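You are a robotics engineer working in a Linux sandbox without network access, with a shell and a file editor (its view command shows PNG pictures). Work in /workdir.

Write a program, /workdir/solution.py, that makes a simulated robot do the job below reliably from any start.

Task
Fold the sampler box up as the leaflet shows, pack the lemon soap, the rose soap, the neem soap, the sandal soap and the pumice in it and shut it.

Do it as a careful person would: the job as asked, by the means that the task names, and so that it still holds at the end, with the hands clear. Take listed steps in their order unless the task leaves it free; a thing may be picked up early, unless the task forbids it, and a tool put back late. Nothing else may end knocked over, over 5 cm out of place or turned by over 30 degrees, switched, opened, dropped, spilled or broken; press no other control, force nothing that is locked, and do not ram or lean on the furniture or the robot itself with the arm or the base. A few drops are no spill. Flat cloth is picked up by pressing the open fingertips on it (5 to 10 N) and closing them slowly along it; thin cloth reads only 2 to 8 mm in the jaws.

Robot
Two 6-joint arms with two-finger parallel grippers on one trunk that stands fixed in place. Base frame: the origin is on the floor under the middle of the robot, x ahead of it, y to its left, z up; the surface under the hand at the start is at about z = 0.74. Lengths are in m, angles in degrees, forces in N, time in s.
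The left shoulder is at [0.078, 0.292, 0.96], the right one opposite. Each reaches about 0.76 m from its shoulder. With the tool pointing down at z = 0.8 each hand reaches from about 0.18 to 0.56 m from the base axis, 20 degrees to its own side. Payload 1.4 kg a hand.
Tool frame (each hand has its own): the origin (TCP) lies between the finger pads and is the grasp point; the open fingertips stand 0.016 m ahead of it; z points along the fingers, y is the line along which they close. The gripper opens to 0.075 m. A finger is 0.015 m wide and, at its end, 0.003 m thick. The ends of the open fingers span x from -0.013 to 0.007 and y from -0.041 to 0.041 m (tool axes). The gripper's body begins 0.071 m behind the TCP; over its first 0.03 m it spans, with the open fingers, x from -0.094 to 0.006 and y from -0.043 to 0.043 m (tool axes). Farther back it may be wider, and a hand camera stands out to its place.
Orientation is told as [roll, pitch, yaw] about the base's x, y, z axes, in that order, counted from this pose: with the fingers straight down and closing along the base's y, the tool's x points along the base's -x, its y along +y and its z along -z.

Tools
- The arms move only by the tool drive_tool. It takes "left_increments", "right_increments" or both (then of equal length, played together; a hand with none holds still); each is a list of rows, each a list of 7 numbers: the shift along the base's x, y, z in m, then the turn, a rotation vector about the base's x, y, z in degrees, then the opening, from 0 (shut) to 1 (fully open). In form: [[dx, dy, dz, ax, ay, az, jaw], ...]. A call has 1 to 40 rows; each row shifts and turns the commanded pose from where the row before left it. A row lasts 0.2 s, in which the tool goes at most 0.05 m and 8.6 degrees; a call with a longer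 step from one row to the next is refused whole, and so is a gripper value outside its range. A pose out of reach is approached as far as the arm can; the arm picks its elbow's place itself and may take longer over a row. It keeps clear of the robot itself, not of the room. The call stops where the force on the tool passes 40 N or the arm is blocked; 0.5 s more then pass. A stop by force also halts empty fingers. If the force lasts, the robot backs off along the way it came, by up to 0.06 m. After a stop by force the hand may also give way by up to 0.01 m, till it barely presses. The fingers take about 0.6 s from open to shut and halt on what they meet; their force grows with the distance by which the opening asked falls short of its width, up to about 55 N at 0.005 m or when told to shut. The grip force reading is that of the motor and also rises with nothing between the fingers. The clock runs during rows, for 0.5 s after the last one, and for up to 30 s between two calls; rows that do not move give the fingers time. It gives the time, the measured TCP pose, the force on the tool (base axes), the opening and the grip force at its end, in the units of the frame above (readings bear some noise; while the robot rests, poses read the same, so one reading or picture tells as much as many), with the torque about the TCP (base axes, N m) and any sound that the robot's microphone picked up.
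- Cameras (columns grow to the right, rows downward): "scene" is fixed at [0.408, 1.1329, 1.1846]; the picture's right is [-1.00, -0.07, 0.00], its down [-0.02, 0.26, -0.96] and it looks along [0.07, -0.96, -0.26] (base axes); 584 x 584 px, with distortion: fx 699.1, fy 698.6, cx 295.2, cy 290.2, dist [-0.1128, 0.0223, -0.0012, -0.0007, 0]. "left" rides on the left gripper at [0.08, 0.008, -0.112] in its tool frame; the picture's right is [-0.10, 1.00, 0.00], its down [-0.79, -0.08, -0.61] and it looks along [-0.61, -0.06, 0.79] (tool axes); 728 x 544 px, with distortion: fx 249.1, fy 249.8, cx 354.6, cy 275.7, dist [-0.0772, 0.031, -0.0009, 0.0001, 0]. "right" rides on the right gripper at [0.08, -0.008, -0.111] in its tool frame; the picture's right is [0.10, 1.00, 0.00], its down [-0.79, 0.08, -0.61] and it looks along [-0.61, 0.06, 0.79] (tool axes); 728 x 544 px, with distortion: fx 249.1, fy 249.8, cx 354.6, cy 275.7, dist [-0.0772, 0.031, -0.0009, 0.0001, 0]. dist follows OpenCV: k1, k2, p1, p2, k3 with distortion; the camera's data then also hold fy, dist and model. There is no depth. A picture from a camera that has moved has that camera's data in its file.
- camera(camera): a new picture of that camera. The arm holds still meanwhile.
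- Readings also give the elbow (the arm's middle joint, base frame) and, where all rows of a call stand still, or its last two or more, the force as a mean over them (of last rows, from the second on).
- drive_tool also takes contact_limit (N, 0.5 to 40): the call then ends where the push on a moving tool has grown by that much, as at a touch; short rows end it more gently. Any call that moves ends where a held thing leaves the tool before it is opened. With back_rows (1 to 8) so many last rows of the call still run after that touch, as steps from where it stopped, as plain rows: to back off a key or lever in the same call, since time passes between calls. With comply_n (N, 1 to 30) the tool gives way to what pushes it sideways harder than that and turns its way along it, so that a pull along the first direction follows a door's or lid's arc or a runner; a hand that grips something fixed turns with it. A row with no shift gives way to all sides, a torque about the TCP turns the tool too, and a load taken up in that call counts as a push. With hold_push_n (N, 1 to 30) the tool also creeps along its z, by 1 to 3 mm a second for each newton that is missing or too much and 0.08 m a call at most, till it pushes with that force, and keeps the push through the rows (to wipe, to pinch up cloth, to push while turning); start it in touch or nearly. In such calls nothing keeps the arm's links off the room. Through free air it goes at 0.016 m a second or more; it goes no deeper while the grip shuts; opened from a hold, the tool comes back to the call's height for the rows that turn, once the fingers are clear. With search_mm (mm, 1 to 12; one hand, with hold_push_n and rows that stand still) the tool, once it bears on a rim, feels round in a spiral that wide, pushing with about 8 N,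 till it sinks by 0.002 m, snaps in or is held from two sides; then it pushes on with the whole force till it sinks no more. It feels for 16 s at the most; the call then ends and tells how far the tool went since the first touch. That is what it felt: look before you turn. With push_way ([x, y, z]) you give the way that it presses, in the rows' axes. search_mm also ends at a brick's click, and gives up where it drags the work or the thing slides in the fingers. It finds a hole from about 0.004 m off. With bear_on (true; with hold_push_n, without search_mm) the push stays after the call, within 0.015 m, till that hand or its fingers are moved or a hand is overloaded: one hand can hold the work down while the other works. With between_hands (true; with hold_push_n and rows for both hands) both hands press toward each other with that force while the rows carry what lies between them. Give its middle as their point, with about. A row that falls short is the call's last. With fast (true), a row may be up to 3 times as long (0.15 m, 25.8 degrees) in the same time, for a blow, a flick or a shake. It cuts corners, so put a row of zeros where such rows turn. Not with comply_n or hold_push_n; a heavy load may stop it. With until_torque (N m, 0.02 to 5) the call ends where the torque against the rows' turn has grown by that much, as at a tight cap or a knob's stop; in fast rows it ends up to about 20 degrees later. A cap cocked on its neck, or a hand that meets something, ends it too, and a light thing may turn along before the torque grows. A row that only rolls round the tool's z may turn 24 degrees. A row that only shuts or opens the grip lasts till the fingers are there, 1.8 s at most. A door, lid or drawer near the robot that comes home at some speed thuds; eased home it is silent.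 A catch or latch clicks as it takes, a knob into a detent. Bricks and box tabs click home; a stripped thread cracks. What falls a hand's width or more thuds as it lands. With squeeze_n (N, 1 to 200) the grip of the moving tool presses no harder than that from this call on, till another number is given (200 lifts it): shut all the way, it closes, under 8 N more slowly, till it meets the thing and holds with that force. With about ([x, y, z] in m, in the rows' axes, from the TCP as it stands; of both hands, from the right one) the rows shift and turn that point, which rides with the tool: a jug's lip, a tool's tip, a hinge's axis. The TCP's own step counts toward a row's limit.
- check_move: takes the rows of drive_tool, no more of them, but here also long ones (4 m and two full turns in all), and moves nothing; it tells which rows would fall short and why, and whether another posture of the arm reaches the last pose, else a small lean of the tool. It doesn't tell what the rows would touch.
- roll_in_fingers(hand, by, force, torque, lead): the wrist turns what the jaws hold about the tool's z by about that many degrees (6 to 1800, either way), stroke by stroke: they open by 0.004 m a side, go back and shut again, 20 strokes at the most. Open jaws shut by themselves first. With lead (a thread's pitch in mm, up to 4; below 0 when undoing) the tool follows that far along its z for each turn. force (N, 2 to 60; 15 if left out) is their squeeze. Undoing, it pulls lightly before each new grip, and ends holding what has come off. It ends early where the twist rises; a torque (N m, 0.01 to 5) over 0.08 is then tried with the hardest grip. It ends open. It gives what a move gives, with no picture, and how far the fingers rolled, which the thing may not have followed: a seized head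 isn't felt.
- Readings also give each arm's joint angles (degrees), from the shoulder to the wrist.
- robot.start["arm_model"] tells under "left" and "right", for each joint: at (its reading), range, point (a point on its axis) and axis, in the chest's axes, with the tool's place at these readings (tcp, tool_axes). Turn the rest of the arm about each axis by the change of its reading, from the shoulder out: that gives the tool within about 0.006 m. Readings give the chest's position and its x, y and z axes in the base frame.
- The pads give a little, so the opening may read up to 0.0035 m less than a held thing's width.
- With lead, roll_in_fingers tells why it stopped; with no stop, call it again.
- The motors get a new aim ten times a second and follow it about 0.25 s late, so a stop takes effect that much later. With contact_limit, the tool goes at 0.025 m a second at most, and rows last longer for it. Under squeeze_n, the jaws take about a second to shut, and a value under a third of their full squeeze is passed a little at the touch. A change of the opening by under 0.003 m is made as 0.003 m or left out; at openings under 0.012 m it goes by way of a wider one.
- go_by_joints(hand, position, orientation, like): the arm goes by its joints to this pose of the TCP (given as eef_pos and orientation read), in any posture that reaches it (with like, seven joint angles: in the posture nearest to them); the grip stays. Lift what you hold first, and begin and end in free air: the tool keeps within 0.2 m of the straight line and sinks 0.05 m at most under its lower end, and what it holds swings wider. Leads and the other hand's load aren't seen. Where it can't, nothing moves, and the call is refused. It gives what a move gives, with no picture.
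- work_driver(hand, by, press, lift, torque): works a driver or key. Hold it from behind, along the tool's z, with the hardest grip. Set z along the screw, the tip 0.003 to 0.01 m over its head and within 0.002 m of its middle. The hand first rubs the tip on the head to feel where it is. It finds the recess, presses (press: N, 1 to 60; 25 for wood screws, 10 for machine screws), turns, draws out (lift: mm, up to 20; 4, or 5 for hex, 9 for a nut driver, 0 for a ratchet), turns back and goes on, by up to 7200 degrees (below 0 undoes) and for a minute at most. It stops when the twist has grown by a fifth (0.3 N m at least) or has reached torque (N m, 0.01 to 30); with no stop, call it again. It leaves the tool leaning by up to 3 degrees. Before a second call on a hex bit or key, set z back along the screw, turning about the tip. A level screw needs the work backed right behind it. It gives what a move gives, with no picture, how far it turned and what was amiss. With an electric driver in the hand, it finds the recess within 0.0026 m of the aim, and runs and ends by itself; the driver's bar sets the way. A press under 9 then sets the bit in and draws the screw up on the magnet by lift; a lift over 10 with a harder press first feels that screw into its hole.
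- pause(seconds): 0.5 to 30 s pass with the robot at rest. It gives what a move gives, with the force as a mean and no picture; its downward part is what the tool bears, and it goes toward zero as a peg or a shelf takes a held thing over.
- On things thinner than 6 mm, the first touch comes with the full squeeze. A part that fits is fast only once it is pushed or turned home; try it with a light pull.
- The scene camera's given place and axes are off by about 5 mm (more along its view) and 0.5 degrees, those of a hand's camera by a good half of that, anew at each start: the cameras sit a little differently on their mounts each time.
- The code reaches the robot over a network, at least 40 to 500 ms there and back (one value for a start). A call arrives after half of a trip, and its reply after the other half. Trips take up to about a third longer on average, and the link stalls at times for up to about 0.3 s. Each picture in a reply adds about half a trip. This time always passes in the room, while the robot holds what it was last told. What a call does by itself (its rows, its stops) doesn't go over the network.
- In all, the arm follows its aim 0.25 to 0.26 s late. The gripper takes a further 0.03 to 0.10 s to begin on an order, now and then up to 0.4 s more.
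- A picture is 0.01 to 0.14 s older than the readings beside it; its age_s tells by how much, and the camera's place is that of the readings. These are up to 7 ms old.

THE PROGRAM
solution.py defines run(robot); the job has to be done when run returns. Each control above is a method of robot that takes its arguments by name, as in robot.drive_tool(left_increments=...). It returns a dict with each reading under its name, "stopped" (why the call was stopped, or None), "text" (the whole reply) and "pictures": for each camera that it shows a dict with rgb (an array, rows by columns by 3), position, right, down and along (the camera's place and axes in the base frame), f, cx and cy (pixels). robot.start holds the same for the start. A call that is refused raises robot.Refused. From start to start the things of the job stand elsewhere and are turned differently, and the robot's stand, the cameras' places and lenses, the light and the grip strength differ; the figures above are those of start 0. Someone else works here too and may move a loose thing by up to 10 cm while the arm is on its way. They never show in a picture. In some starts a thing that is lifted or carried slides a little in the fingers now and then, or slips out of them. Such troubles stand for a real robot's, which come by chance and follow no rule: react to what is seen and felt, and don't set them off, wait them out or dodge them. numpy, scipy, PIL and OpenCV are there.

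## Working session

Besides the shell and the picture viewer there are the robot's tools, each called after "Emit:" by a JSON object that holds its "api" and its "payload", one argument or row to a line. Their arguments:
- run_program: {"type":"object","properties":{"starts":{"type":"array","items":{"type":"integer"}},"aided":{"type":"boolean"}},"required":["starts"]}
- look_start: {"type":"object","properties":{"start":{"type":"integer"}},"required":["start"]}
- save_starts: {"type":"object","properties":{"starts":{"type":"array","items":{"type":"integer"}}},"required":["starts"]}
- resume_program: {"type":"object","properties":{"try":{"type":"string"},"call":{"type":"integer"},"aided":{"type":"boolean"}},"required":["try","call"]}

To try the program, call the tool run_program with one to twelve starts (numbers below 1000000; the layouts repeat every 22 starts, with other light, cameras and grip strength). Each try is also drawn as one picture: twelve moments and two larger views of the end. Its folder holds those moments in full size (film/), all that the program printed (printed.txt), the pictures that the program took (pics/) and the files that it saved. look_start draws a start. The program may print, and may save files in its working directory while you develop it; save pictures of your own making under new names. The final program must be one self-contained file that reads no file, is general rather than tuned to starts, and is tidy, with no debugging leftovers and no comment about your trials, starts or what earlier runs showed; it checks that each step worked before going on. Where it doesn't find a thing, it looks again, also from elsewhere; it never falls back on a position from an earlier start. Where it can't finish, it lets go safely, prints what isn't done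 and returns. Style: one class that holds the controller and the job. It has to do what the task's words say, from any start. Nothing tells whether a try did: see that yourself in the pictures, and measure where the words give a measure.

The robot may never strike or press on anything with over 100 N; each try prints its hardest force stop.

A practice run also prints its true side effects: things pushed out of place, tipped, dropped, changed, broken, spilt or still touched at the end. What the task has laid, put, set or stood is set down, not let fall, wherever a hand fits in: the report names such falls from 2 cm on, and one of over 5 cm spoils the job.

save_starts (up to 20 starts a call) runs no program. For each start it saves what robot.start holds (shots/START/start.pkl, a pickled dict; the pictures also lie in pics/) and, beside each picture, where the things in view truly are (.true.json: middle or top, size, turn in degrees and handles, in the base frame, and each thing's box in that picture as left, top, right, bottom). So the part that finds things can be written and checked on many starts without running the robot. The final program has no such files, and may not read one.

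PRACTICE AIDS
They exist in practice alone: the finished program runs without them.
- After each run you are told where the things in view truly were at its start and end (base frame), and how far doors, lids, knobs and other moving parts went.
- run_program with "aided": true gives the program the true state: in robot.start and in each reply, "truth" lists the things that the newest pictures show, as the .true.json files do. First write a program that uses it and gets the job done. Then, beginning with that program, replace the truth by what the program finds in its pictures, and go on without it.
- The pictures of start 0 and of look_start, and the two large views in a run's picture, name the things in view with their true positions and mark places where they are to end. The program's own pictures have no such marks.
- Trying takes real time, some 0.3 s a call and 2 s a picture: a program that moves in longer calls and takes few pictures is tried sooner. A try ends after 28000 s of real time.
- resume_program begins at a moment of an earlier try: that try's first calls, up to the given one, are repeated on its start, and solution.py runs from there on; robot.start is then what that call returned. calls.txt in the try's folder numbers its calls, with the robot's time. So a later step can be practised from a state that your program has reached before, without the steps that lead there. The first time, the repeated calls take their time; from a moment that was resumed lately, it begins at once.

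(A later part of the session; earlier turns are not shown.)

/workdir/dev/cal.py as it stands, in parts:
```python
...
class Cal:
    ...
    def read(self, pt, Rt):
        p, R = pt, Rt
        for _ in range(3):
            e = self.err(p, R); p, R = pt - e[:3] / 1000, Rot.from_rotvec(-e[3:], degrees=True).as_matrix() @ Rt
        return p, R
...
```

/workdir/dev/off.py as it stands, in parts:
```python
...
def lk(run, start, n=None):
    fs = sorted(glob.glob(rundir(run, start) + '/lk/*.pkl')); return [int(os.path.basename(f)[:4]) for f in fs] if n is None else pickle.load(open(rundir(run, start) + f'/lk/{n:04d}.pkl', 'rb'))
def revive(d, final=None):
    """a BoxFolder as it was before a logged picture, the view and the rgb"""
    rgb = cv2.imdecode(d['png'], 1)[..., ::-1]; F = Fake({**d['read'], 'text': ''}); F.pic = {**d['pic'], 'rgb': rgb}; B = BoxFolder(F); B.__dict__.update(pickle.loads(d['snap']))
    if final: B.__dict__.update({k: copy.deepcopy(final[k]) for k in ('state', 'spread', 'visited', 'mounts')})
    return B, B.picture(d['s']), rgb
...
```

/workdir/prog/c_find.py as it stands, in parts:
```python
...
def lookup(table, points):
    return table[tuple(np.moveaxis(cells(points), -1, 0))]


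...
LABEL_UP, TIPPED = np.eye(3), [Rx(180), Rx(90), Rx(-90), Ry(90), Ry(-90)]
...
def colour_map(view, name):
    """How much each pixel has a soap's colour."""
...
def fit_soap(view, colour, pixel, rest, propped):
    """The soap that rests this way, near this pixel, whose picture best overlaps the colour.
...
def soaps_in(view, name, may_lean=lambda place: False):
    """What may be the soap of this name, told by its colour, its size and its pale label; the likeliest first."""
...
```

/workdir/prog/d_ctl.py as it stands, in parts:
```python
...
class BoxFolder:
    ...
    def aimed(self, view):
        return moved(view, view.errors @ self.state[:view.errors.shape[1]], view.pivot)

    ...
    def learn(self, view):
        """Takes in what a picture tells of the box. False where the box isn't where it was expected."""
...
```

```bash
cd /workdir && cat prog/d_ctl.py
```

```text
# ---------------------------------------------------------------- the robot and the job

# Where a point of the tool is to go, in the box's axes, and the force with which it is to push there.
Way = namedtuple('Way', 'place axes jaw point push', defaults=(PAD, None))
# A pose of the tool in the terms of the robot's readings.
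Goal = namedtuple('Goal', 'p R jaw')
# How a hand takes a soap: by its ends or by its sides, and how well it can.
Grip = namedtuple('Grip', 'ease s name by_ends yaw pitch')
# The soaps' places in the box, and whether the hand holds them by their ends there.
SLOTS = [(25, 43, False), (25, -43, False), (25, 0, False), (-27, 33, True), (-27, -33, True)]
BLANK = np.vstack(SLABS)
# The folds of the open box, as it stands to be packed.
OPEN_BOX = [90, 81, 99, 40, 25, 58] + 2 * [90, 90, 90, 100]
CAMERA_MODES = {0: slice(20, 26), 1: slice(26, 43), -1: slice(43, 60)}
LOCAL_ERROR = vec(2, 2, 1.5, 0.25, 0.25, 0.25)
PLAY = vec(0.5, 0.5, 0.4, 0.15, 0.15, 0.12)
FRONT_EDGE = vec(-65.5, 0, 1)


def likeness(a, b):
    """How alike the arm's local errors are at two sets of joint angles."""
    return np.exp(-0.5 * ((np.array(a)[:, None] - np.array(b)) ** 2).sum(2) / 25 ** 2)


def within_limits(s, goal, point):
    """The goal, turned about a point of the tool as far as it takes to keep the wrist within reach and range."""
    for _ in range(8):
        q = inverse(s, goal.p, goal.R)[0]
        excess = q - np.clip(q, JOINT_LOW + 1.5, JOINT_HIGH - 1.5)
        excess[3] += np.sign(q[3]) * np.clip(33 - q[2], 0, 6)
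        if np.abs(excess[3:]).max() < 0.2:
            break
        R = forward(s, q - excess * (0, 0, 0, 0.35, 1, 1))[1]
        goal = Goal(goal.p + (goal.R - R) @ point, R, goal.jaw)
    return goal


def shifted(way, x=0, y=0, z=0):
    return way._replace(place=way.place + vec(x, y, z), push=None)


def backed(way, by):
    return shifted(way, *(-by * way.axes[:, 2]))


def on(frame, way):
    """A way point given in a frame of its own, in the box's axes."""
    origin, R = frame
    push = None if way.push is None else R @ way.push
    return way._replace(place=origin + R @ way.place, axes=R @ way.axes, push=push)


def side_grip(s, u, pitch, above=0):
    return Way(vec(u, s * 81.5, 23 + above), upright(0, pitch), 34)


def wing_grip(s, frame, fold=0, jaw=0, out=0, along=62, lean=50, upright_by=0, under=0):
    """The hand at a wing that is folded so far; out < -12 takes it over the crease, onto the lid itself."""
    R = Rx(s * fold)
    place = vec(along, s * 77, -under) + R @ (0, s * (12 + out), 0)
    return on(frame, Way(place, R @ Ry(90 - upright_by) @ sideways(s, lean), jaw))


def flap_grip(s, frame, fold=0, jaw=0, out=0):
    R = Ry(90 - fold) @ sideways(s, 55)
    return on(frame, Way(119.2 * EX + Ry(-fold) @ (12, s * 48, 0) - out * R[:, 2], R, jaw))


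class BoxFolder:
    """Keeps one joint estimate of the box's pose and folds and of the arms' and cameras' errors, and works by it."""

    def __init__(self, robot):
        self.robot, self.reading = robot, robot.start
        self.mishaps = RuntimeError, ValueError, KeyError, robot.Refused
        self.goal = {s: Goal(*self.read_pose(s), min(75, self.width(s))) for s in SIDES}
        self.state = np.r_[400, np.zeros(59)]
        self.spread = np.diag(np.r_[np.ones(6), np.full(14, 0.5), 5, 5, 5, 0.5, 0.5, 0.5, np.ones(34)] ** 2)
        self.visited = {s: SimpleNamespace(q=[], columns=[], whiten=None) for s in SIDES}
        self.mounts, self.recent = {s: [] for s in SIDES}, []
        self.origin, self.axes = vec(400, 0, 0), np.eye(3)
        self.soaps, self.packed, self.held, self.not_set_down, self.signs = {}, {}, {}, set(), []
        self.missed, self.laid_aside, self.tackled, self.nudged, self.strayed = (Counter() for _ in range(5))
        self.near_edge = self.left_edge = self.clutter = self.work_y = None
        self.far, self.clicks, self.locked = 1, 0, False

    # ------------------------------------------------------------ readings and estimates

    def call(self, tool, **arguments):
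        reply = getattr(self.robot, tool)(**arguments)
        if tool != 'camera':
            self.reading = reply
        self.clicks += reply['text'].partition('heard:')[2].count('click')
        return reply

    def read_pose(self, s):
        R = Rotation.from_euler('xyz', self.reading[HAND[s] + '_orientation'], degrees=True).as_matrix()
        return np.array(self.reading[HAND[s] + '_eef_pos']) * 1000 - TABLE, R @ DOWN

    def width(self, s):
        return self.reading[HAND[s] + '_gripper_width'] * 1000

    def error_map(self, s, q):
        """The matrix that gives a tool's pose error from the state, and the share of it that no picture has told."""
        M = np.zeros((6, len(self.state)))
        M[:, CAMERA_MODES[s]] = error_modes(s, q)
        visited = self.visited[s]
        if not visited.q:
            return M, 1.0
        weights = visited.whiten @ likeness(visited.q, [q])[:, 0]
        M[:, visited.columns] = np.kron(weights, np.diag(LOCAL_ERROR))
        return M, max(0, 1 - weights @ weights)

    def visit(self, s, q):
        """Adds the local error at a new posture to the state."""
        if self.error_map(s, q)[1] > 0.08:
            visited = self.visited[s]
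            visited.q.append(q)
            visited.columns += range(len(self.state), len(self.state) + 6)
            visited.whiten = np.linalg.inv(np.linalg.cholesky(likeness(visited.q, visited.q)))
            self.state, self.spread = np.r_[self.state, np.zeros(6)], block_diag(self.spread, np.eye(6))

    def true_pose(self, s, p, R):
        error = self.error_map(s, inverse(s, p, R)[0])[0] @ self.state
        return p + error[:3], turn(error[3:]) @ R

    def tip(self, s, point=PAD):
        """Where a point of the tool is, in the box's axes."""
        p, R = self.true_pose(s, *self.read_pose(s))
        return self.axes.T @ (p + R @ point - self.origin)

    def arm(self, s, q=None, jaw=None):
        q = inverse(s, *self.read_pose(s))[0] if q is None else q
        return arm_solids(s, q, *self.true_pose(s, *forward(s, q)), self.width(s) if jaw is None else jaw)

    def angle(self, *fold):
        return self.state[5 + FOLDS.index(fold if len(fold) > 1 else fold[0])]

    def sure(self, fold):
        return fold == 'base' or self.spread[(5 + FOLDS.index(fold),) * 2] < 16.1

    def folded(self, fold, least):
        return self.sure(fold) and self.angle(fold) > least

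    def reset(self, i, value, sigma):
        self.state[i], self.spread[i], self.spread[:, i] = value, 0, 0
        self.spread[i, i], self.recent = sigma ** 2, []

    def expect(self, fold, angle, sigma):
        self.reset(5 + FOLDS.index(fold), angle, sigma)

    def doubt(self, shift=3, heading=2, lean=0.4):
        """The box has been touched: it lies on the table, about where it was."""
        for i, sigma in ((0, shift), (1, shift), (5, heading)):
            self.spread[i, i] += sigma ** 2
        for i, sigma in ((2, lean), (3, lean), (4, lean)):
            self.reset(i, 0, sigma)

    def reframe(self):
        """Lays the box's axes where the tray stands, or would stand if it weren't tipped over its front edge."""
        self.axes = Rz(self.state[5])
        self.origin = (self.state[:3] + self.axes @ (Ry(self.state[4]) @ FRONT_EDGE - FRONT_EDGE)) * (1, 1, 0)

    # ------------------------------------------------------------ looking

    def picture(self, s):
        """A new picture of a hand's camera, or of the scene camera (s = 0), with what is known of its error."""
        name = HAND.get(s, 'scene')
        view = make_view(self.call('camera', camera=name)['pictures'][name])
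        view.pivot, view.noise = view.eye, 0.3 * PLAY
        view.errors = np.eye(len(self.state))[CAMERA_MODES[0]]
        if s:
            view.pivot, R = self.read_pose(s)
            if self.width(s) > 70 and len(self.mounts[s]) < 9:
                offset = find_fingertips(view, view.pivot, R, self.width(s))
                self.mounts[s] += [offset] if offset is not None and np.abs(offset).max() < 12 else []
            if self.mounts[s]:
                view.eye = view.eye - R @ np.median(self.mounts[s], 0)
            q = inverse(s, view.pivot, R)[0]
            self.visit(s, q)
            view.errors, untold = self.error_map(s, q)
            view.noise = np.sqrt(PLAY ** 2 + untold * LOCAL_ERROR ** 2)
        aimed = self.aimed(view)
        screen_off(aimed, BEAM_FRONT, 3)
        for hand in SIDES:
            solids = self.arm(hand)
            margin = 1 if hand == s else 6 if len(self.visited[hand].q) > 2 else 20
            screen_off(aimed, solids[:-5] if hand == s else solids, margin)
        return view

    def aimed(self, view):
        return moved(view, view.errors @ self.state[:view.errors.shape[1]], view.pivot)

    def fit(self, view):
        """The estimate as it would be after a picture, and how well the picture's edges match each panel."""
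        G = np.vstack([np.eye(20, len(self.state)), view.errors])
        prior, spread = G @ self.state, G @ self.spread @ G.T + np.diag(np.r_[np.full(20, 0.02), view.noise] ** 2)
        found, information, hits, shown = track(view, view.pivot, prior, spread, [self.aimed(v) for v in self.recent])
        stiffness = np.linalg.inv(spread)
        gain = self.spread @ G.T @ stiffness
        spread = self.spread - gain @ (spread - np.linalg.inv(information)) @ gain.T
        return SimpleNamespace(state=self.state + gain @ (found - prior), spread=(spread + spread.T) / 2, hits=hits,
                               shown=shown, surprise=(found - prior) @ stiffness @ (found - prior))

    def learn(self, view):
        """Takes in what a picture tells of the box. False where the box isn't where it was expected."""
        view.fit = fit = self.fit(view)
        amiss = np.flatnonzero(fit.hits[1:] < 0.4 * fit.shown[1:] - 2.5) + 1
        worst = amiss[np.argsort((fit.hits - fit.shown)[amiss])].tolist()
        for suspects in (worst[:1], worst[1:2], worst)[:len(worst) * (fit.hits.sum() > 30)]:
            spread = self.spread
            self.spread = spread.copy()
            for k in np.flatnonzero(CARRIED[:, suspects].any(1)):
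                self.spread[5 + k, 5 + k] += (45 if k in suspects else 3) ** 2
            again, self.spread = self.fit(view), spread
            if again.hits.sum() > fit.hits.sum() + 8:
                view.fit = fit = again
                break
        if fit.hits.sum() < max(20, 0.7 * fit.shown.sum()) or fit.surprise > 90:
            return False
        self.state, self.spread, self.recent = fit.state, fit.spread, self.recent[-2:] + [view]
        return True

    def recover(self, view, headings):
        """Looks for the box all over a picture, as after someone has moved it."""
        before = self.state.copy(), self.spread.copy()
        found, score = search_box(self.aimed(view), self.state, headings)
        if score > 0.2:
            for i, sigma in enumerate((10, 12, 0.5, 0.5, 0.5, 4)):
                self.reset(i, found[i], sigma)
            if self.learn(view) and view.fit.hits.sum() > 40:
                return True
        self.state, self.spread = before
        return False

    def find_lid(self, view):
        """Looks for the lid at all its angles: first by the box's silhouette, then by its edges."""
        def matched(angles, sigma=3.9):
            self.expect('back', angles[0], sigma)
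            self.expect('lid', angles[1], sigma)
            return self.fit(view).hits.sum()

        back, lid, doubt = lid_by_silhouette(self.aimed(view), self.state)
        if doubt < 12:
            near = [(min(back + a, 90), lid - 1.5 * a + b) for a in (0, -6, 6, -12, 12) for b in (0, -6, 6)]
            matched(max(near, key=matched))

    def look(self, s):
        """Updates the estimate from a new picture, and gives that picture if the box was found in it."""
        view = self.picture(s)
        lid_lost = self.locked and not (self.sure('back') and self.sure('lid'))
        for _ in range(2):
            origin, before = self.origin, (self.state.copy(), self.spread.copy())
            if lid_lost:
                self.find_lid(view)
            if not (self.learn(view) or self.recover(view, self.state[5] + np.arange(-42, 43, 6))):
                self.state, self.spread = before
                return None
            self.reframe()
            if not lid_lost or np.linalg.norm(self.origin - origin) < 8:
                break
        return view

    # ------------------------------------------------------------ moving

    def way_to(self, place, R, jaw, point=PAD):
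        """A way point that is given in the robot's axes."""
        return Way(self.axes.T @ (place - self.origin), self.axes.T @ R, jaw, point)

    def pose(self, s, way):
        """What a hand's readings are when it is at a way point."""
        wanted = self.axes @ way.axes
        place = self.origin + self.axes @ np.array(way.place, float) - wanted @ way.point
        p, R = place, wanted
        for _ in range(3):
            error = self.error_map(s, inverse(s, p, R)[0])[0] @ self.state
            p, R = place - error[:3], turn(-error[3:]) @ wanted
        return Goal(p, R, way.jaw)

    def aim(self, s, way):
        """The goal that takes a hand to a way point."""
        if isinstance(way, Goal):
            return within_limits(s, way, PAD)
        return self.pushing(s, within_limits(s, self.pose(s, way), way.point), way.push, way.point)

    def pushing(self, s, goal, force, point=PAD):
        """The goal beyond this one at which the soft joints exert a force (in the box's axes) there."""
        q, margin = inverse(s, goal.p, goal.R)
        if force is None or margin < -10:
            return goal
        give = jacobian(s, q, point)[0] @ (self.axes @ np.array(force, float)) / JOINT_STIFFNESS
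        return Goal(*forward(s, q + np.degrees(give)), goal.jaw)

    def move(self, paths, step=30, swing=7, **options):
        """Takes the hands along their paths together, in rows of at most step mm and swing degrees."""
        paths = {s: [self.aim(s, way) for way in ways] for s, ways in paths.items()}
        rows, at, leads_to = {s: [] for s in paths}, {s: self.goal[s] for s in paths}, []
        for i in range(max(map(len, paths.values()))):
            to = {s: path[min(i, len(path) - 1)] for s, path in paths.items()}
            legs = {s: np.r_[to[s].p - at[s].p, turn_of(to[s].R @ at[s].R.T)] for s in paths}
            count = max(math.ceil(max(np.linalg.norm(leg[:3]) / step, np.linalg.norm(leg[3:]) / swing, 0.5))
                        for leg in legs.values())
            for s, leg in legs.items():
                jaws = np.clip(np.linspace(at[s].jaw, to[s].jaw, count + 1)[1:] / 75, 0, 1)
                rows[s] += [np.r_[leg[:3] / 1000 / count, leg[3:] / count, jaw].tolist() for jaw in jaws]
            at, leads_to = to, leads_to + count * [i]
        for first in range(0, len(leads_to), 40):
            reply = self.call('drive_tool', **{HAND[s] + '_increments': rows[s][first:first + 40] for s in rows},
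                              **options)
            short = [s for s in SIDES if reply['stopped'] or f'{HAND[s]} hand out of reach' in reply['text']]
            if short:
                break
        self.goal.update(at)
        for s in short:
            self.goal[s] = Goal(*self.read_pose(s), self.goal[s].jaw)
        emptied = re.search(r'row (\d+) \((\w+) hand.*left the tool', reply['stopped'] or '')
        if emptied:
            row, hand = first + int(emptied[1]) - 1, 1 if emptied[2] == 'left' else -1
            self.soaps.pop(self.held.pop(hand, None), None)
            # Open fingers that slide off the card were not meant to hold it.
            if hand in rows and rows[hand][row][6] > 0.1:
                self.goal.update({s: self.goal[s]._replace(jaw=75 * rows[s][row][6]) for s in rows})
                rest = {s: path[leads_to[row]:] or path[-1:] for s, path in paths.items()}
                return self.move(rest, step, swing, **options)
        if reply['stopped']:
            raise RuntimeError(reply['stopped'])
        if any(np.linalg.norm(self.goal[s].p - at[s].p) > 10 for s in short if s in at):
            raise RuntimeError('a hand could not reach its place')

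    def pause(self, seconds):
        self.call('pause', seconds=seconds)

    def rise(self, s, by, jaw=None):
        goal = self.goal[s]
        self.move({s: [Goal(goal.p + by * EZ, goal.R, goal.jaw if jaw is None else jaw)]})

    def things(self, but=None):
        """The box's panels and the soaps that lie on the table."""
        lying = self.soaps.keys() - self.packed.keys() - {but, *self.held.values()}
        return box_solids(self.state) + [soap_corners(self.soaps[name]) for name in lying]

    def room(self, s, q, jaw, obstacles):
        """How much nearer than wanted a hand at q comes to the box, the robot or what stands on the table."""
        solids = self.arm(s, q, jaw)
        as_read = arm_solids(s, q, *forward(s, q), jaw)
        load = [cuboid((-32, 32), (-32, 32), (-12, 18)) + solids[0].mean(0) - 8 * EZ] if s in self.held else []
        return vec(clearance(solids + load, obstacles.box, 15), clearance(solids, obstacles.arm, 25),
                   clearance(as_read, obstacles.robot, 18), min(45, *(solid[:, 2].min() for solid in solids + load)))

    def plan(self, s, goal):
        """Joint angles along a path to the goal that keeps clear of everything."""
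        other = inverse(-s, *self.read_pose(-s))[0]
        obstacles = SimpleNamespace(box=self.things(), arm=self.arm(-s) + [BEAM],
                                    robot=arm_solids(-s, other, *forward(-s, other), self.width(-s)) + [BEAM])
        jaw, ends = max(goal.jaw, self.width(s)), [self.goal[s], goal]
        start, end = [inverse(s, e.p, e.R)[0] for e in ends]
        rooms, lack = [self.room(s, q, jaw, obstacles) for q in (start, end)], {}

        def leg(a, b):
            far = np.linalg.norm(forward(s, a)[0] - forward(s, b)[0])
            return np.linspace(a, b, 2 + int(max(np.abs(b - a).max() / 7, far / 40)))[1:]

        def lack_at(q):
            # A path may be as cramped as its ends are, but it may graze the box only near them.
            wanted, p = np.minimum(*rooms), forward(s, q)[0]
            wanted[0] = max(wanted[0], min(10, *(room[0] + 0.15 * math.dist(p, e.p) for room, e in zip(rooms, ends))))
            return (wanted - 2 - self.room(s, q, jaw, obstacles)).max()

        def lack_on(a, b):
            if (*a, *b) not in lack:
                lack[(*a, *b)] = max(map(lack_at, np.linspace(a, b, 2 * len(leg(a, b)) + 1)[1:]))
            return lack[(*a, *b)]

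        vias = []
        for e in ends:
            ways = [45 * EZ, -50 * e.R[:, 2], 100 * EZ, vec(0, s * 90, 30), vec(0, s * 140, 90), vec(-40, s * 60, 90)]
            vias.append([q for q, margin in (inverse(s, e.p + way, e.R) for way in ways) if margin > 1])
        routes = [[]] + [[q] for q in vias[0] + vias[1]] + [[a, b] for a in vias[0] for b in vias[1]]
        routes = [list(zip([start] + route, route + [end])) for route in routes]
        routes.sort(key=lambda route: sum(len(leg(a, b)) for a, b in route))
        best = next((route for route in routes if all(lack_on(a, b) <= 0 for a, b in route)), None)
        best = best or min(routes, key=lambda route: max(lack_on(a, b) for a, b in route))
        return [q for a, b in best for q in leg(a, b)]

    def travel(self, s, way):
        """Takes a hand through free air to a way point, and lets it come to rest."""
        goal = self.aim(s, way)
        if inverse(s, goal.p, goal.R)[1] < -2:
            raise RuntimeError('a place is out of reach')
        if goal.jaw < self.goal[s].jaw - 10:
            self.rise(s, 0, goal.jaw)
        self.move({s: [Goal(*forward(s, q), goal.jaw) for q in self.plan(s, goal)] + [goal]}, step=48, swing=8.4)
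        p, R = self.read_pose(s)
        if np.linalg.norm(p - goal.p) > 5 or np.linalg.norm(turn_of(R @ goal.R.T)) > 3:
            self.goal[s] = Goal(p, R, goal.jaw)
            self.move({s: [goal]})

    def park(self, s, beside=None):
        """Takes a hand out of the way, to its own side of the box and of another place."""
        out = min(380, s * self.origin[1] + 290)
        out = out if beside is None else np.clip(s * beside[1] + 290, out, 500)
        place = vec(280, s * out, 150 + 0.7 * max(0, out - 380))
        if np.linalg.norm(self.goal[s].p - place) > 40:
            self.travel(s, Goal(place, upright(s * 25, 0, -s * 70), 75))

    def servo(self, paths, **options):
        """Moves as move does, then makes up for what the hands fell short under the load."""
        self.move(paths, **options)
        ends = {s: path[-1] for s, path in paths.items()}
        lags = {s: np.clip((way.place - self.tip(s, way.point)) * (1.1, 1, 0.8), -8, 8) for s, way in ends.items()}
        self.move({s: [way._replace(place=way.place + lags[s])] for s, way in ends.items()}, **options)

    def approach(self, s, way):
        """Takes a hand to a way point near its work, and makes sure from there of where the box is."""
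        self.travel(s, way)
        origin, heading = self.origin, self.state[5]
        if not self.look(s):
            raise RuntimeError('the box is not to be seen')
        if np.linalg.norm(self.origin - origin) > 25 or abs(self.state[5] - heading) > 8:
            raise RuntimeError('the box has been moved')

    def inspect(self, s):
        """Looks at the box, first with this hand, until all its folds are known."""
        for hand, u, lean in ((s, 0, 10), (-s, 0, 10), (s, -50, 25), (-s, -50, 25)):
            self.park(-hand)
            self.travel(hand, Way(vec(u, hand * 30, 110), sideways(hand, lean), 75))
            if (self.look(hand) or self.look_about()) and all(self.sure(fold) for fold in FOLDS):
                return
        if self.recent and not (self.locked or self.sure('inner')):
            angles = front_by_edges([self.aimed(view) for view in self.recent], self.state)
            for fold, angle in zip(('front', 'top', 'inner'), angles):
                self.expect(fold, angle, 3)

    def look_about(self):
        """Looks for a box that isn't where it was expected: from high above, then with the scene camera."""
        s = self.hover(self.origin, 210)
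        if self.look(s):
            return True
        self.park(s)
        return bool(self.look(0))

    def repeat(self, done, step):
        for _ in range(3):
            if not done():
                step()
        if not done():
            raise RuntimeError('a fold does not stay')
```

```bash
cd /workdir && cat dev/off.py && cat dev/x15.py && cat dev/pk.sh && sed -n 1,80p prog/b_see.py
```

```text
"""offline helpers for the real program"""
import pickle, glob, json, time, os, sys, copy
exec(''.join(open(f).read() for f in sorted(glob.glob('/workdir/prog/[a-y]_*.py'))))
np.set_printoptions(precision=1, suppress=True, linewidth=220)
TN = {'front wall': 'front', 'wall top': 'top', 'inner wall': 'inner', 'back wall': 'back', 'lid': 'lid', 'lid flap': 'flap'}
for _s in SIDES: TN.update({f'{HAND[_s]} side': ('side', _s), f'{HAND[_s]} front ear': ('ear', _s, -1), f'{HAND[_s]} back ear': ('ear', _s, 1), f'{HAND[_s]} lid wing': ('wing', _s)})
AB = ['', 'F', 'T', 'I', 'B', 'L', 'P', 'sl', 'fl', 'bl', 'wl', 'sr', 'fr', 'br', 'wr']
def rundir(n, start='*'): return sorted(glob.glob('/workdir/runs/*'))[-1] if n == 'last' else glob.glob(f'/workdir/runs/{int(n):03d}_start{start}')[0]
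def png_for(d, meta):
    for f in glob.glob(d + '/pics/*.json'):
        j = json.load(open(f))
        if np.allclose(j.get('position', 9), meta['position'], atol=2e-4) and abs(j.get('age_s', 0) - meta.get('age_s', 0)) < 1e-6: return f[:-5] + '.png'
class Fake:
    class Refused(Exception): pass
    def __init__(s, read): s.start = read
    def camera(s, camera): return {'pictures': {camera: s.pic}, 'text': ''}
def overlay(B, view, rgb, k=2, state=None):
    a = B.aimed(view); im = cv2.resize(np.ascontiguousarray(rgb[..., ::-1]), None, fx=k, fy=k, interpolation=cv2.INTER_CUBIC)
    m = cv2.resize(np.isfinite(view.screen).astype(np.uint8), None, fx=k, fy=k); cv2.drawContours(im, cv2.findContours(m, cv2.RETR_LIST, 1)[0], -1, (120, 60, 0), 1)
    e = seen_edges(a, B.state if state is None else state, np.ones(len(EDGES.panel), bool))
    for p, o in zip(e.pixel, e.outline): cv2.circle(im, tuple(np.round(((p + 0.5) * k - 0.5) * 16).astype(int)), 20, (0, 0, 255) if o else (0, 255, 0), -1, cv2.LINE_AA, 4)
    return im
def sheet(ims, c=2, f='/workdir/v/a.png'):
    h, w = max(i.shape[0] for i in ims), max(i.shape[1] for i in ims); ims = [np.pad(i, ((0, h - i.shape[0]), (0, w - i.shape[1]), (0, 0))) for i in ims]
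    while len(ims) % c: ims.append(ims[0] * 0)
    cv2.imwrite(f, np.vstack([np.hstack(ims[i:i + c]) for i in range(0, len(ims), c)]))
import types; sys.modules['sol'] = types.ModuleType('sol'); sys.modules['sol'].Goal = Goal; sys.modules['sol'].Way = Way
def lk(run, start, n=None):
    fs = sorted(glob.glob(rundir(run, start) + '/lk/*.pkl')); return [int(os.path.basename(f)[:4]) for f in fs] if n is None else pickle.load(open(rundir(run, start) + f'/lk/{n:04d}.pkl', 'rb'))
def revive(d, final=None):
    """a BoxFolder as it was before a logged picture, the view and the rgb"""
    rgb = cv2.imdecode(d['png'], 1)[..., ::-1]; F = Fake({**d['read'], 'text': ''}); F.pic = {**d['pic'], 'rgb': rgb}; B = BoxFolder(F); B.__dict__.update(pickle.loads(d['snap']))
    if final: B.__dict__.update({k: copy.deepcopy(final[k]) for k in ('state', 'spread', 'visited', 'mounts')})
    return B, B.picture(d['s']), rgb
def ck(run, start, n=None):
    fs = sorted(glob.glob(rundir(run, start) + '/ck/*.pkl'), key=lambda f: int(os.path.basename(f)[:-4])); return pickle.load(open(fs[-1] if n is None else rundir(run, start) + f'/ck/{n}.pkl', 'rb'))
"""stress: soaps are let go over / beside the box, and the program has to recover"""
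def experiment(D):
    def put(grip, way, in_box=False):
        rng = np.random.default_rng(D.n + int(abs(D.work_y))); D.drops = getattr(D, 'drops', 0)
        if not in_box or D.drops > len(D.packed) + (len(D.packed) > 2): return BoxFolder.put(D, grip, way, in_box)
        s = grip.s; k = rng.integers(6); D.drops += 1
        u, v = [way.place[:2] + rng.normal(0, 4, 2), (rng.uniform(-40, 40), s * rng.uniform(0, 60)), (rng.uniform(-50, 45), s * rng.uniform(60, 82)), (rng.uniform(-60, 50), s * rng.uniform(84, 110)),
                (rng.uniform(-85, -45), s * rng.uniform(0, 70)), (rng.uniform(-40, 40), s * rng.uniform(30, 70))][k]
        w = way._replace(place=vec(u, v, 76), jaw=0, axes=Rz(rng.uniform(-25, 25) * (k > 0)) @ way.axes)
        if D.ease(s, w, D.things()) < 2: w = shifted(way, 0, s * 25, 62)._replace(jaw=0)
        D.travel(s, w); D.rise(s, 0, way.jaw + 6); D.soaps.pop(D.held.pop(s, None), None); D.say('DROP', grip.name, w.place.round())
        raise RuntimeError('dropped on purpose')
    D.put = put
    steps = D.steps
    D.steps = lambda: (st[:3] + (60,) if st[0].startswith('pack') else st for st in steps())
    D.work()
#!/bin/sh
# packing summary
echo "== $2"; sed -n '/===== pack/,/===== shut/p' /workdir/runs/$1_start$2/log.txt | grep -E "SPOT|DROP|TROUBLE" | grep -v "on purpose" | grep -vE "pick:[0-9]*<|seek.* None" | sed -E 's/ t[0-9]+ / /; s/:[0-9]+<[a-z_]*:[0-9]+//; s/ soap//; s/SPOT //; s/ \[[0-9]+,.*//; s/box [0-9/]+ //; s/\.([] ])/\1/g; s/ +/ /g; s/\[ /[/g; s/\[52 34 18\] //; s/tNone//; s/, (False|True)//; s/RuntimeError//' | cut -c1-110
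# ---------------------------------------------------------------- pictures

def make_view(picture):
    """A picture with its camera, white-balanced, and maps of card colour and of thin dark lines."""
    rgb = cv2.GaussianBlur(np.asarray(picture['rgb'], np.float32), (0, 0), 0.6)
    some = rgb[::4, ::4].reshape(-1, 3)
    some = some[(some.mean(1) > 35) & (some.max(1) < 245)]
    some /= some.mean(1, keepdims=True)
    tint = some[:, 0] - some[:, 2]
    rgb /= np.median(some[np.abs(tint - np.sort(tint)[len(tint) // 4]) < 0.12], 0)
    red, green, blue = cv2.split(rgb)
    total = red + green + blue + 20
    warm, leafy = (red - blue) / total, (green - (red + blue) / 2) / total
    card = np.clip(warm / 0.125, 0, 1) * np.clip((0.33 - warm) / 0.05, 0, 1)
    card *= np.clip((0.06 - np.abs(leafy - 0.008)) / 0.025, 0, 1)
    light = np.log(total)
    dark = cv2.morphologyEx(light, cv2.MORPH_BLACKHAT, np.ones((9, 9))) * (cv2.blur(card, (7, 7)) > 0.6)
    return SimpleNamespace(
        eye=np.array(picture['position']) * 1000 - TABLE,
        axes=np.array([picture['right'], picture['down'], picture['along']], float).T,
        focal=vec(picture['f'], picture.get('fy', picture['f'])), centre=vec(picture['cx'], picture['cy']),
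        lens=np.array(picture.get('dist', np.zeros(5)), float), grey=total / 3, warm=warm, leafy=leafy,
        card=card, dark=dark, screen=np.full(total.shape, np.inf, np.float32))


def moved(view, shift, pivot):
    """The view with its camera shifted and turned about a pivot."""
    R = turn(shift[3:])
    return SimpleNamespace(**{**vars(view), 'eye': pivot + shift[:3] + R @ (view.eye - pivot), 'axes': R @ view.axes})


def project(view, points):
    seen = (points - view.eye) @ view.axes
    x, y = (seen[:, :2] / np.maximum(seen[:, 2:], 5)).T
    k1, k2, p1, p2, k3 = view.lens
    r2 = np.minimum(x * x + y * y, 6)
    radial = 1 + r2 * (k1 + r2 * (k2 + r2 * k3))
    bent = np.c_[x * radial + 2 * p1 * x * y + p2 * (r2 + 2 * x * x),
                 y * radial + 2 * p2 * x * y + p1 * (r2 + 2 * y * y)]
    return np.clip(bent * view.focal + view.centre, -9999, 9999), seen[:, 2]


def rays(view, pixels):
    flat = ((np.array(pixels, float) - view.centre) / view.focal).reshape(-1, 1, 2)
    flat = cv2.undistortPointsIter(flat, np.eye(3), view.lens, None, None, (3, 30, 1e-9))[:, 0]
    return np.c_[flat, np.ones(len(flat))] @ view.axes.T


def on_plane(view, pixels, z):
    d = rays(view, pixels)
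    return view.eye + d * ((z - view.eye[2]) / np.minimum(d[:, 2:], -1e-3))


def sample(image, pixels, outside=0.0):
    pixels = np.asarray(pixels, np.float32)
    flat = pixels.reshape(len(pixels), -1, 2)
    return cv2.remap(image, flat, None, cv2.INTER_LINEAR, borderValue=outside).reshape(pixels.shape[:-1])


def screen_off(view, solids, margin):
    """Notes from what depth on the solids hide the picture."""
    for solid in solids:
        pixels, depth = project(view, solid)
        if depth.max() > 20:
            near = max(depth.min(), 20)
            patch = np.zeros(view.screen.shape, np.uint8)
            hull = cv2.convexHull(pixels.astype(np.int32))
            cv2.fillConvexPoly(patch, hull, 1)
            cv2.polylines(patch, [hull], True, 1, int(2 * min(margin * view.focal[0] / max(depth.mean(), 20), 30)) + 3)
            np.minimum(view.screen, near, out=view.screen, where=patch > 0)


def in_sight(view, pixels, depth):
    height, width = view.screen.shape
    x, y = np.moveaxis(np.round(pixels).astype(int), -1, 0)
    inside = (x > 3) & (y > 3) & (x < width - 4) & (y < height - 4) & (depth > 30)
    return inside & (view.screen[np.clip(y, 0, height - 1), np.clip(x, 0, width - 1)] > depth + 3)


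def seen_edges(view, state, picked):
```

```bash
cd /workdir && ls runs/133_start191/lk | tail -30 | tr '\n' ' '; ls dev; nproc
```

```text
0640.pkl 0641.pkl 0643.pkl 0644.pkl 0646.pkl 0647.pkl 0649.pkl 0650.pkl 0652.pkl 0653.pkl 0655.pkl 0656.pkl 0658.pkl 0659.pkl 0661.pkl 0662.pkl 0664.pkl 0665.pkl 0667.pkl 0668.pkl 0670.pkl 0671.pkl 0673.pkl 0675.pkl 0676.pkl 0678.pkl 0679.pkl 0681.pkl 0682.pkl 0684.pkl base.py
box.py
cal.py
calfit.py
calmodel.py
dry.py
e1.py
e10.py
e11.py
e12.py
e13.py
e14.py
e15.py
e16.py
e17.py
e18.py
e19.py
e2.py
e20.py
e21.py
e22.py
e23.py
e24.py
e25.py
e26.py
e27.py
e28.py
e29.py
e3.py
e30.py
e31.py
e32.py
e33.py
e34.py
e35.py
e4.py
e5.py
e6.py
e7.py
e8.py
e9.py
ends.py
env.py
final_v1.py
final_v2.py
final_v3.py
final_v4.py
final_v5.py
final_v6.py
flat.py
gaps.py
geo.py
harness.py
inbox.py
kin.py
l.sh
layouts.pkl
lid.py
mc.py
mc2.py
mc3.py
mk.sh
off.py
ops.py
pk.sh
plan.py
replay.py
s.sh
sheet.py
smoke.py
stiff.py
sub.py
sum.sh
tips.py
x1.py
x10.py
x11.py
x12.py
x13.py
x14.py
x15.py
x2.py
x3.py
x4.py
x5.py
x6.py
x7.py
x8.py
x9.py
2
```

```bash
cd /workdir && cat > /tmp/b1.py <<'E'
exec(open('/workdir/dev/off.py').read())
for S,n in ((191,550),(194,485)):
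    d=lk(133,S,n); B,view,rgb=revive(d); B.learn(view); a=B.aimed(view)
    print(d.keys()); 
    tr=d.get('truth'); 
    t=[t for t in tr if 'pumice' in t['name']] if isinstance(tr,list) else tr
    print(t)
    col=colour_map(a,'pumice'); print('colour px',(col>0.8).sum())
    for f in soaps_in(a,'pumice',lambda p:True): print(f.place.round(),round(f.match,2),f.likely,f.whole,f.size.round())
    for f in soaps_in(a,'pumice'): print('flat',f.place.round(),round(f.match,2),f.likely,f.whole,f.size.round(), lookup(B.clutter,f.place))
E
python3 /tmp/b1.py
```

```text
dict_keys(['s', 'snap', 'read', 'pic', 'T', 'tb', 'ts', 'where', 'png'])
None
colour px 2165
[ 335. -210.   17.] 0.79 False True [57. 41. 45.]Traceback (most recent call last):
  File "/tmp/b1.py", line 10, in <module>
    for f in soaps_in(a,'pumice'): print('flat',f.place.round(),round(f.match,2),f.likely,f.whole,f.size.round(), lookup(B.clutter,f.place))
                                                                                                                  ~~~~~~^^^^^^^^^^^^^^^^^^^
  File "<string>", line 645, in lookup
TypeError: 'NoneType' object is not subscriptable
```

```bash
cd /workdir && sed -n 1,200p dev/harness.py | cut -c1-260
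```

```text
# ================================================================ development harness
import pickle, time, sys, glob, traceback, os
AB = ['', 'F', 'T', 'I', 'B', 'L', 'P', 'sl', 'fl', 'bl', 'wl', 'sr', 'fr', 'br', 'wr']
TN = {'front wall': 'front', 'wall top': 'top', 'inner wall': 'inner', 'back wall': 'back', 'lid': 'lid', 'lid flap': 'flap'}
for _s in SIDES: TN.update({f'{HAND[_s]} side': ('side', _s), f'{HAND[_s]} front ear': ('ear', _s, -1), f'{HAND[_s]} back ear': ('ear', _s, 1), f'{HAND[_s]} lid wing': ('wing', _s)})
class Stop(BaseException): pass
import types; sys.modules['sol'] = types.ModuleType('sol'); sys.modules['sol'].Goal = Goal; sys.modules['sol'].Way = Way; Goal.__module__ = Way.__module__ = 'sol'
class Dev(BoxFolder):
    def __init__(self, robot):
        super().__init__(robot); self.n = 0; self.T = {}; self.tb = None; self.ts = {}; self.np = 0; self.fresh = set(); self.note(robot.start)
        if RESUME and robot.start.get("clock", 0) > 5:
            self.__dict__.update(pickle.load(open(glob.glob(f'/workdir/runs/{RESUME[0]}*')[0] + f'/ck/{RESUME[1]}.pkl', 'rb'))); self.np = self.j = 0
        self.out = open('log.txt', 'w', buffering=1); os.makedirs('ck', exist_ok=True); os.makedirs('lk', exist_ok=True)
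    def say(self, *a): print(f"#{self.n} t{self.reading.get('clock', 0):.0f}", *a, file=self.out)
    def note(self, r):
        self.fresh = set()
        for t in r.get('truth') or []:
            n = t['name'].replace('sampler box ', '')
            if n in TN: self.T[AB[FOLDS.index(TN[n])]] = t['now']; self.fresh.add(AB[FOLDS.index(TN[n])])
            elif n == 'sampler box': self.tb = t
            elif n in SOAPS: self.ts[n] = t
    def truth(self, est=False):
        s = ''
        if self.tb:
            c = np.array(self.tb['centre'][:2]) * 1000; h = wrap(self.tb['yaw'] + 90)
            s = f"[{c[0]:.0f},{c[1]:.0f},{h:.0f}" + (f" t{self.tb['tilt']}" if self.tb.get('tilt') else '') + (f" e{self.state[0] - c[0]:+.0f},{self.state[1] - c[1]:+.0f},{wrap(self.state[5] - h):+.1f}" if est else '') + ']'
        for k, a in enumerate(AB):
            if not a: continue
            t, e, sg = self.T.get(a, 0), self.state[5 + k], math.sqrt(self.spread[5 + k, 5 + k])
            if getattr(self, 'locked', 0) and a not in 'B L P wl wr'.split(): continue
            if est and (abs(t) > 1.5 or abs(e) > 1.5): s += f" {a}{t:.0f}{'' if a in self.fresh else '~'}" + (f"({e:.0f}{'?' * (sg > 4.01)})" if abs(e - t) > 3 or sg > 4.01 else '')
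            elif abs(t) > 1.5 and a in self.fresh: s += f" {a}{t:.0f}"
        return s
    def where(self):
        f = sys._getframe(2); w = []
        while f:
            if f.f_code.co_name not in ('call', 'move', 'run', 'achieve', 'logged', 'placed', 'experiment', 'travel', 'rise', 'work', '<lambda>', '<listcomp>', '<module>', 'look', 'picture', 'pause') and f.f_code.co_filename == run.__code__.co_filename: w.appe
            f = f.f_back
        return '<'.join(w[:2])
    def call(self, tool, **a):
        r = super().call(tool, **a); self.n += 1; self.note(r)
        extra = ' | '.join(l for l in r['text'].split('\n') if l and not l.startswith(('left_', 'right_', 'chest', 'clock', 'left joints', 'right joints', 'truth')))
        if tool == 'camera': self.np += 1; self.pic = r['pictures'][a['camera']]
        else:
            hs = [s for s in SIDES if HAND[s] + '_increments' in a]; F = lambda v: ','.join('%.0f' % x for x in v)
            self.say(self.where(), *[f"{HAND[s][0]}@{F(self.tip(s))} w{self.width(s):.1f}{(' g%.0f' % r[HAND[s] + '_grip_force']) * (r[HAND[s] + '_grip_force'] > 4)} F{F(self.axes.T @ r[HAND[s] + '_wrist_force'])}" for s in hs], self.truth(), '!' + extra[:260]
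        return r
    def picture(self, s):
        snap = pickle.dumps({k: v for k, v in self.__dict__.items() if k in ('state', 'spread', 'visited', 'mounts', 'origin', 'axes', 'soaps', 'held', 'T', 'tb', 'ts', 'goal')})
        v = super().picture(s); self.lastview = v
        pickle.dump(dict(s=s, snap=snap, read={k: x for k, x in self.reading.items() if k not in ('pictures', 'truth')}, pic={k: x for k, x in self.pic.items() if k != 'rgb'}, T=self.T, tb=self.tb, ts=self.ts, where=self.where(), png=cv2.imencode('.png', np.as
        return v
    def look(self, s):
        t0 = time.process_time(); v = super().look(s); w = self.lastview.fit
        self.say(self.where(), 'LOOK', HAND.get(s, 'scene'), 'ok' if v else 'LOST', f'{w.hits.sum():.0f}/{w.shown.sum():.0f} s{w.surprise:.0f} {time.process_time() - t0:.1f}s', self.truth(True)); return v
    def achieve(self, what, done, act, tries=6):
        self.k = getattr(self, 'k', 0); self.j = getattr(self, 'j', 0) + 1
        if self.j <= self.k: return True
        if what.startswith(getattr(experiment, 'stop', '@')): raise Stop
        def logged():
            self.check(); self.say('=====', what, self.truth(True))
            if hasattr(experiment, 'before'): experiment.before(self, what)
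            try: act()
            except Exception as e: self.say('TROUBLE', repr(e), '' if isinstance(e, RuntimeError) else traceback.format_exc()); self.troubles = getattr(self, 'troubles', 0) + 1; raise
        ok = super().achieve(what, done, logged, min(tries, getattr(experiment, 'tries', 99)) if tries == 6 else tries); self.k = self.j if ok else self.k; return ok
    def spot(self, s, name, *others):
        o = super().spot(s, name, *others); t = self.ts.get(name); w = self.lastview.fit
        self.say(self.where(), 'SPOT', name, f'box {w.hits.sum():.0f}/{w.shown.sum():.0f}', o and f'm{o.match:.2f} {((o.place - self.origin) @ self.axes if self.locked else o.place).round()} {o.yaw:.0f} {o.size.round()}', t and f"true {np.round((np.array(t['ce
    def plan(self, s, goal):
        qs = super().plan(s, goal); jaw = max(goal.jaw, self.width(s)); ob = SimpleNamespace(box=self.things(), arm=[], robot=[])
        c = [self.room(s, q, jaw, ob)[0] for q in [inverse(s, self.goal[s].p, self.goal[s].R)[0]] + qs]
        if min(c) < 8: self.say(self.where(), 'TIGHT', ' '.join('%.0f' % x for x in c))
        return qs
    def map_table(self, views):
        super().map_table(views); self.say('MAP', f'near {self.near_edge:.0f} left {self.left_edge:.0f} y {self.work_y}', [self.stage_x(k, self.work_y) for k in ('walls', 'front', 'lid')], self.in_the_way(self.work_y), len(self.soaps))
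    def check(self):
        pickle.dump({k: ({a: b for a, b in v.items() if a != 'pictures'} if k == 'reading' else v) for k, v in self.__dict__.items() if k not in ('robot', 'mishaps', 'out', 'pic', 'lastview', 'j', 'recent') and not callable(v)}, open(f'ck/{self.n}.pkl', 'wb'))
def run(robot):
    D = Dev(robot)
    try: experiment(D)
    except Stop: pass
    except Exception: D.say('EXC', traceback.format_exc()); print(traceback.format_exc()[-300:])
    D.check(); D.say('END', D.truth(True))
```

```bash
cd /workdir && cat > /tmp/b1.py <<'E'
exec(open('/workdir/dev/off.py').read())
ims=[]
for S,n in ((191,550),(194,485)):
    d=lk(133,S,n); B,view,rgb=revive(d); B.learn(view); a=B.aimed(view)
    print(d['ts']['pumice'], d['where'])
    col=colour_map(a,'pumice'); print('colour px',(col>0.8).sum())
    mask = cv2.morphologyEx((col > 0.8).astype(np.uint8), cv2.MORPH_OPEN, np.ones((2, 2)))
    o=max(cv2.findContours(cv2.dilate(mask, np.ones((3, 3))), cv2.RETR_EXTERNAL, cv2.CHAIN_APPROX_SIMPLE)[0],key=cv2.contourArea)
    pixel=(o[:,0].min(0)+o[:,0].max(0))/2
    for i,rest in enumerate([LABEL_UP]+TIPPED):
        for pr in (False,True):
            f=fit_soap(a,col,pixel,rest,pr); print(i,pr,f.place.round(),round(f.match,2),f.likely,f.whole,f.size.round(),end=' | ')
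        print()
E
python3 /tmp/b1.py
```

```text
{'name': 'pumice', 'centre': [0.339, -0.21, 0.749], 'size': [0.052, 0.034, 0.018], 'yaw': -29.0, 'tilt': 180, 'foot_top_z': [0.74, 0.758]} spot:2<spot:1
colour px 2165
0 False [ 340. -207.    9.] 0.7 False True [52. 34. 18.] | 0 True [ 335. -210.   17.] 0.79 False True [57. 41. 45.] | 
1 False [ 339. -207.    9.] 0.97 True True [52. 34. 18.] | 1 True [ 343. -206.    4.] 0.99 True True [52. 34. 19.] | 
2 False [ 333. -211.   17.] 0.9 True True [52. 18. 34.] | 2 True [ 342. -207.    5.] 0.97 True True [63. 32. 57.] | 
3 False [ 333. -211.   17.] 0.9 True True [52. 18. 34.] | 3 True [ 340. -208.    8.] 0.97 True True [62. 29. 54.] | 
4 False [ 321. -214.   26.] 0.83 False True [18. 34. 52.] | 4 True [ 298. -223.   64.] 0.96 True True [37. 48. 62.] | 
5 False [ 323. -213.   26.] 0.79 False True [18. 34. 52.] | 5 True [ 344. -206.    2.] 0.97 True True [38. 64. 61.] | 
{'name': 'pumice', 'centre': [0.383, 0.053, 0.749], 'size': [0.052, 0.034, 0.018], 'yaw': 10.0, 'tilt': 180, 'foot_top_z': [0.74, 0.758]} spot:2<spot:1
colour px 2058
0 False [396.  53.   9.] 0.71 False True [52. 34. 18.] | 0 True [360.  84.  71.] 0.88 False True [56. 47. 60.] | 
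1 False [395.  53.   9.] 0.98 True True [52. 34. 18.] | 1 True [397.  52.   6.] 0.99 True True [53. 34. 22.] | 
2 False [390.  58.  17.] 0.9 True True [52. 18. 34.] | 2 True [398.  51.   5.] 0.96 True True [64. 34. 59.] | 
3 False [390.  58.  17.] 0.9 True True [52. 18. 34.] | 3 True [397.  51.   5.] 0.96 True True [63. 33. 57.] | 
4 False [381.  64.  26.] 0.79 False True [18. 34. 52.] | 4 True [396.  51.   5.] 0.96 True True [36. 62. 63.] | 
5 False [379.  66.  26.] 0.82 False True [18. 34. 52.] | 5 True [362.  81.  59.] 0.96 True True [37. 50. 63.] | 
```

```bash
cd /workdir && ls -ld --time-style=full-iso runs/12[6-9]_* runs/13* dev/final_v[56].py dev/x15.py solution.py | awk '{print $7, $9}' | cut -c1-8,19- | sort | awk 'NR%2==0' ; sed -n '/===== shut/,$p' runs/133_start195/log.txt | grep -E "LOOK|=====|END" | cut -c1-170
```

```text
14:52:45 runs/126_start186
14:53:03 runs/126_start183
14:54:08 runs/126_start179
14:55:05 runs/126_start189
14:55:40 runs/126_start185
14:56:39 runs/126_start187
15:14:21 runs/126_start181
15:34:11 runs/130_start181
15:56:10 runs/131_start198
15:56:29 runs/131_start193
15:57:05 runs/131_start201
15:57:26 runs/131_start190
15:57:55 runs/131_start195
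15:59:20 runs/131_start200
16:50:02 dev/x15.py
17:21:54 runs/133_start191
17:26:07 runs/133_start194
17:27:35 runs/133_start196
17:29:25 runs/133_start201
#622 t1245 ===== shut the lid [387,50,-7 e-0,-8,+0.1] B43(40) L13 P56~ wl101~ wr100
#626 t1255 approach:4<shut_lid:33 LOOK right ok 273/283 s10 0.1s [387,50,-7 e-0,-7,+0.1] B43 L13 P56 wl101 wr100
#631 t1265 approach:4<shut_lid:40 LOOK left ok 267/267 s13 1.0s [387,50,-7 e-4,-10,+0.4] B89 L29 P57 wl101 wr100
#639 t1280 approach:4<shut_lid:54 LOOK right ok 225/227 s18 0.9s [374,49,-10 e+1,-11,+0.3] B90(96) L57(53) P57 wl101 wr100
#656 t1316 inspect:5<shut_lid:77 LOOK right ok 233/250 s26 1.4s [377,48,-9 e-1,-7,+0.1] B86 L82 P93(72) wl100 wr100
#656 t1316 ===== press the lid home [377,48,-9 e-1,-7,+0.1] B86 L82 P93(72) wl100 wr100
#660 t1326 approach:4<press_lid:4 LOOK left ok 203/205 s2 0.1s [377,48,-9 e-1,-7,+0.0] B86 L82 P93(72) wl100 wr100
#666 t1342 inspect:5<press_lid:10 LOOK left ok 243/255 s5 0.9s [377,48,-9 e-1,-7,+0.0] B87 L84 P93(71) wl105(100) wr100
#666 t1342 ===== press the lid home [377,48,-9 e-1,-7,+0.0] B87 L84 P93(71) wl105(100) wr100
#669 t1348 approach:4<press_lid:4 LOOK left ok 206/206 s2 0.1s [377,48,-9 e-1,-7,-0.0] B87 L84 P93(71) wl105(100) wr100
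#675 t1364 inspect:5<press_lid:10 LOOK left ok 221/243 s27 0.8s [377,48,-9 e-1,-7,-0.0] B88 L94(89) P85(71) wl101 wr100
#676 t1368 END [377,48,-9 e-1,-7,-0.0] B88~ L94~(89) P85(71) wl101 wr100
```

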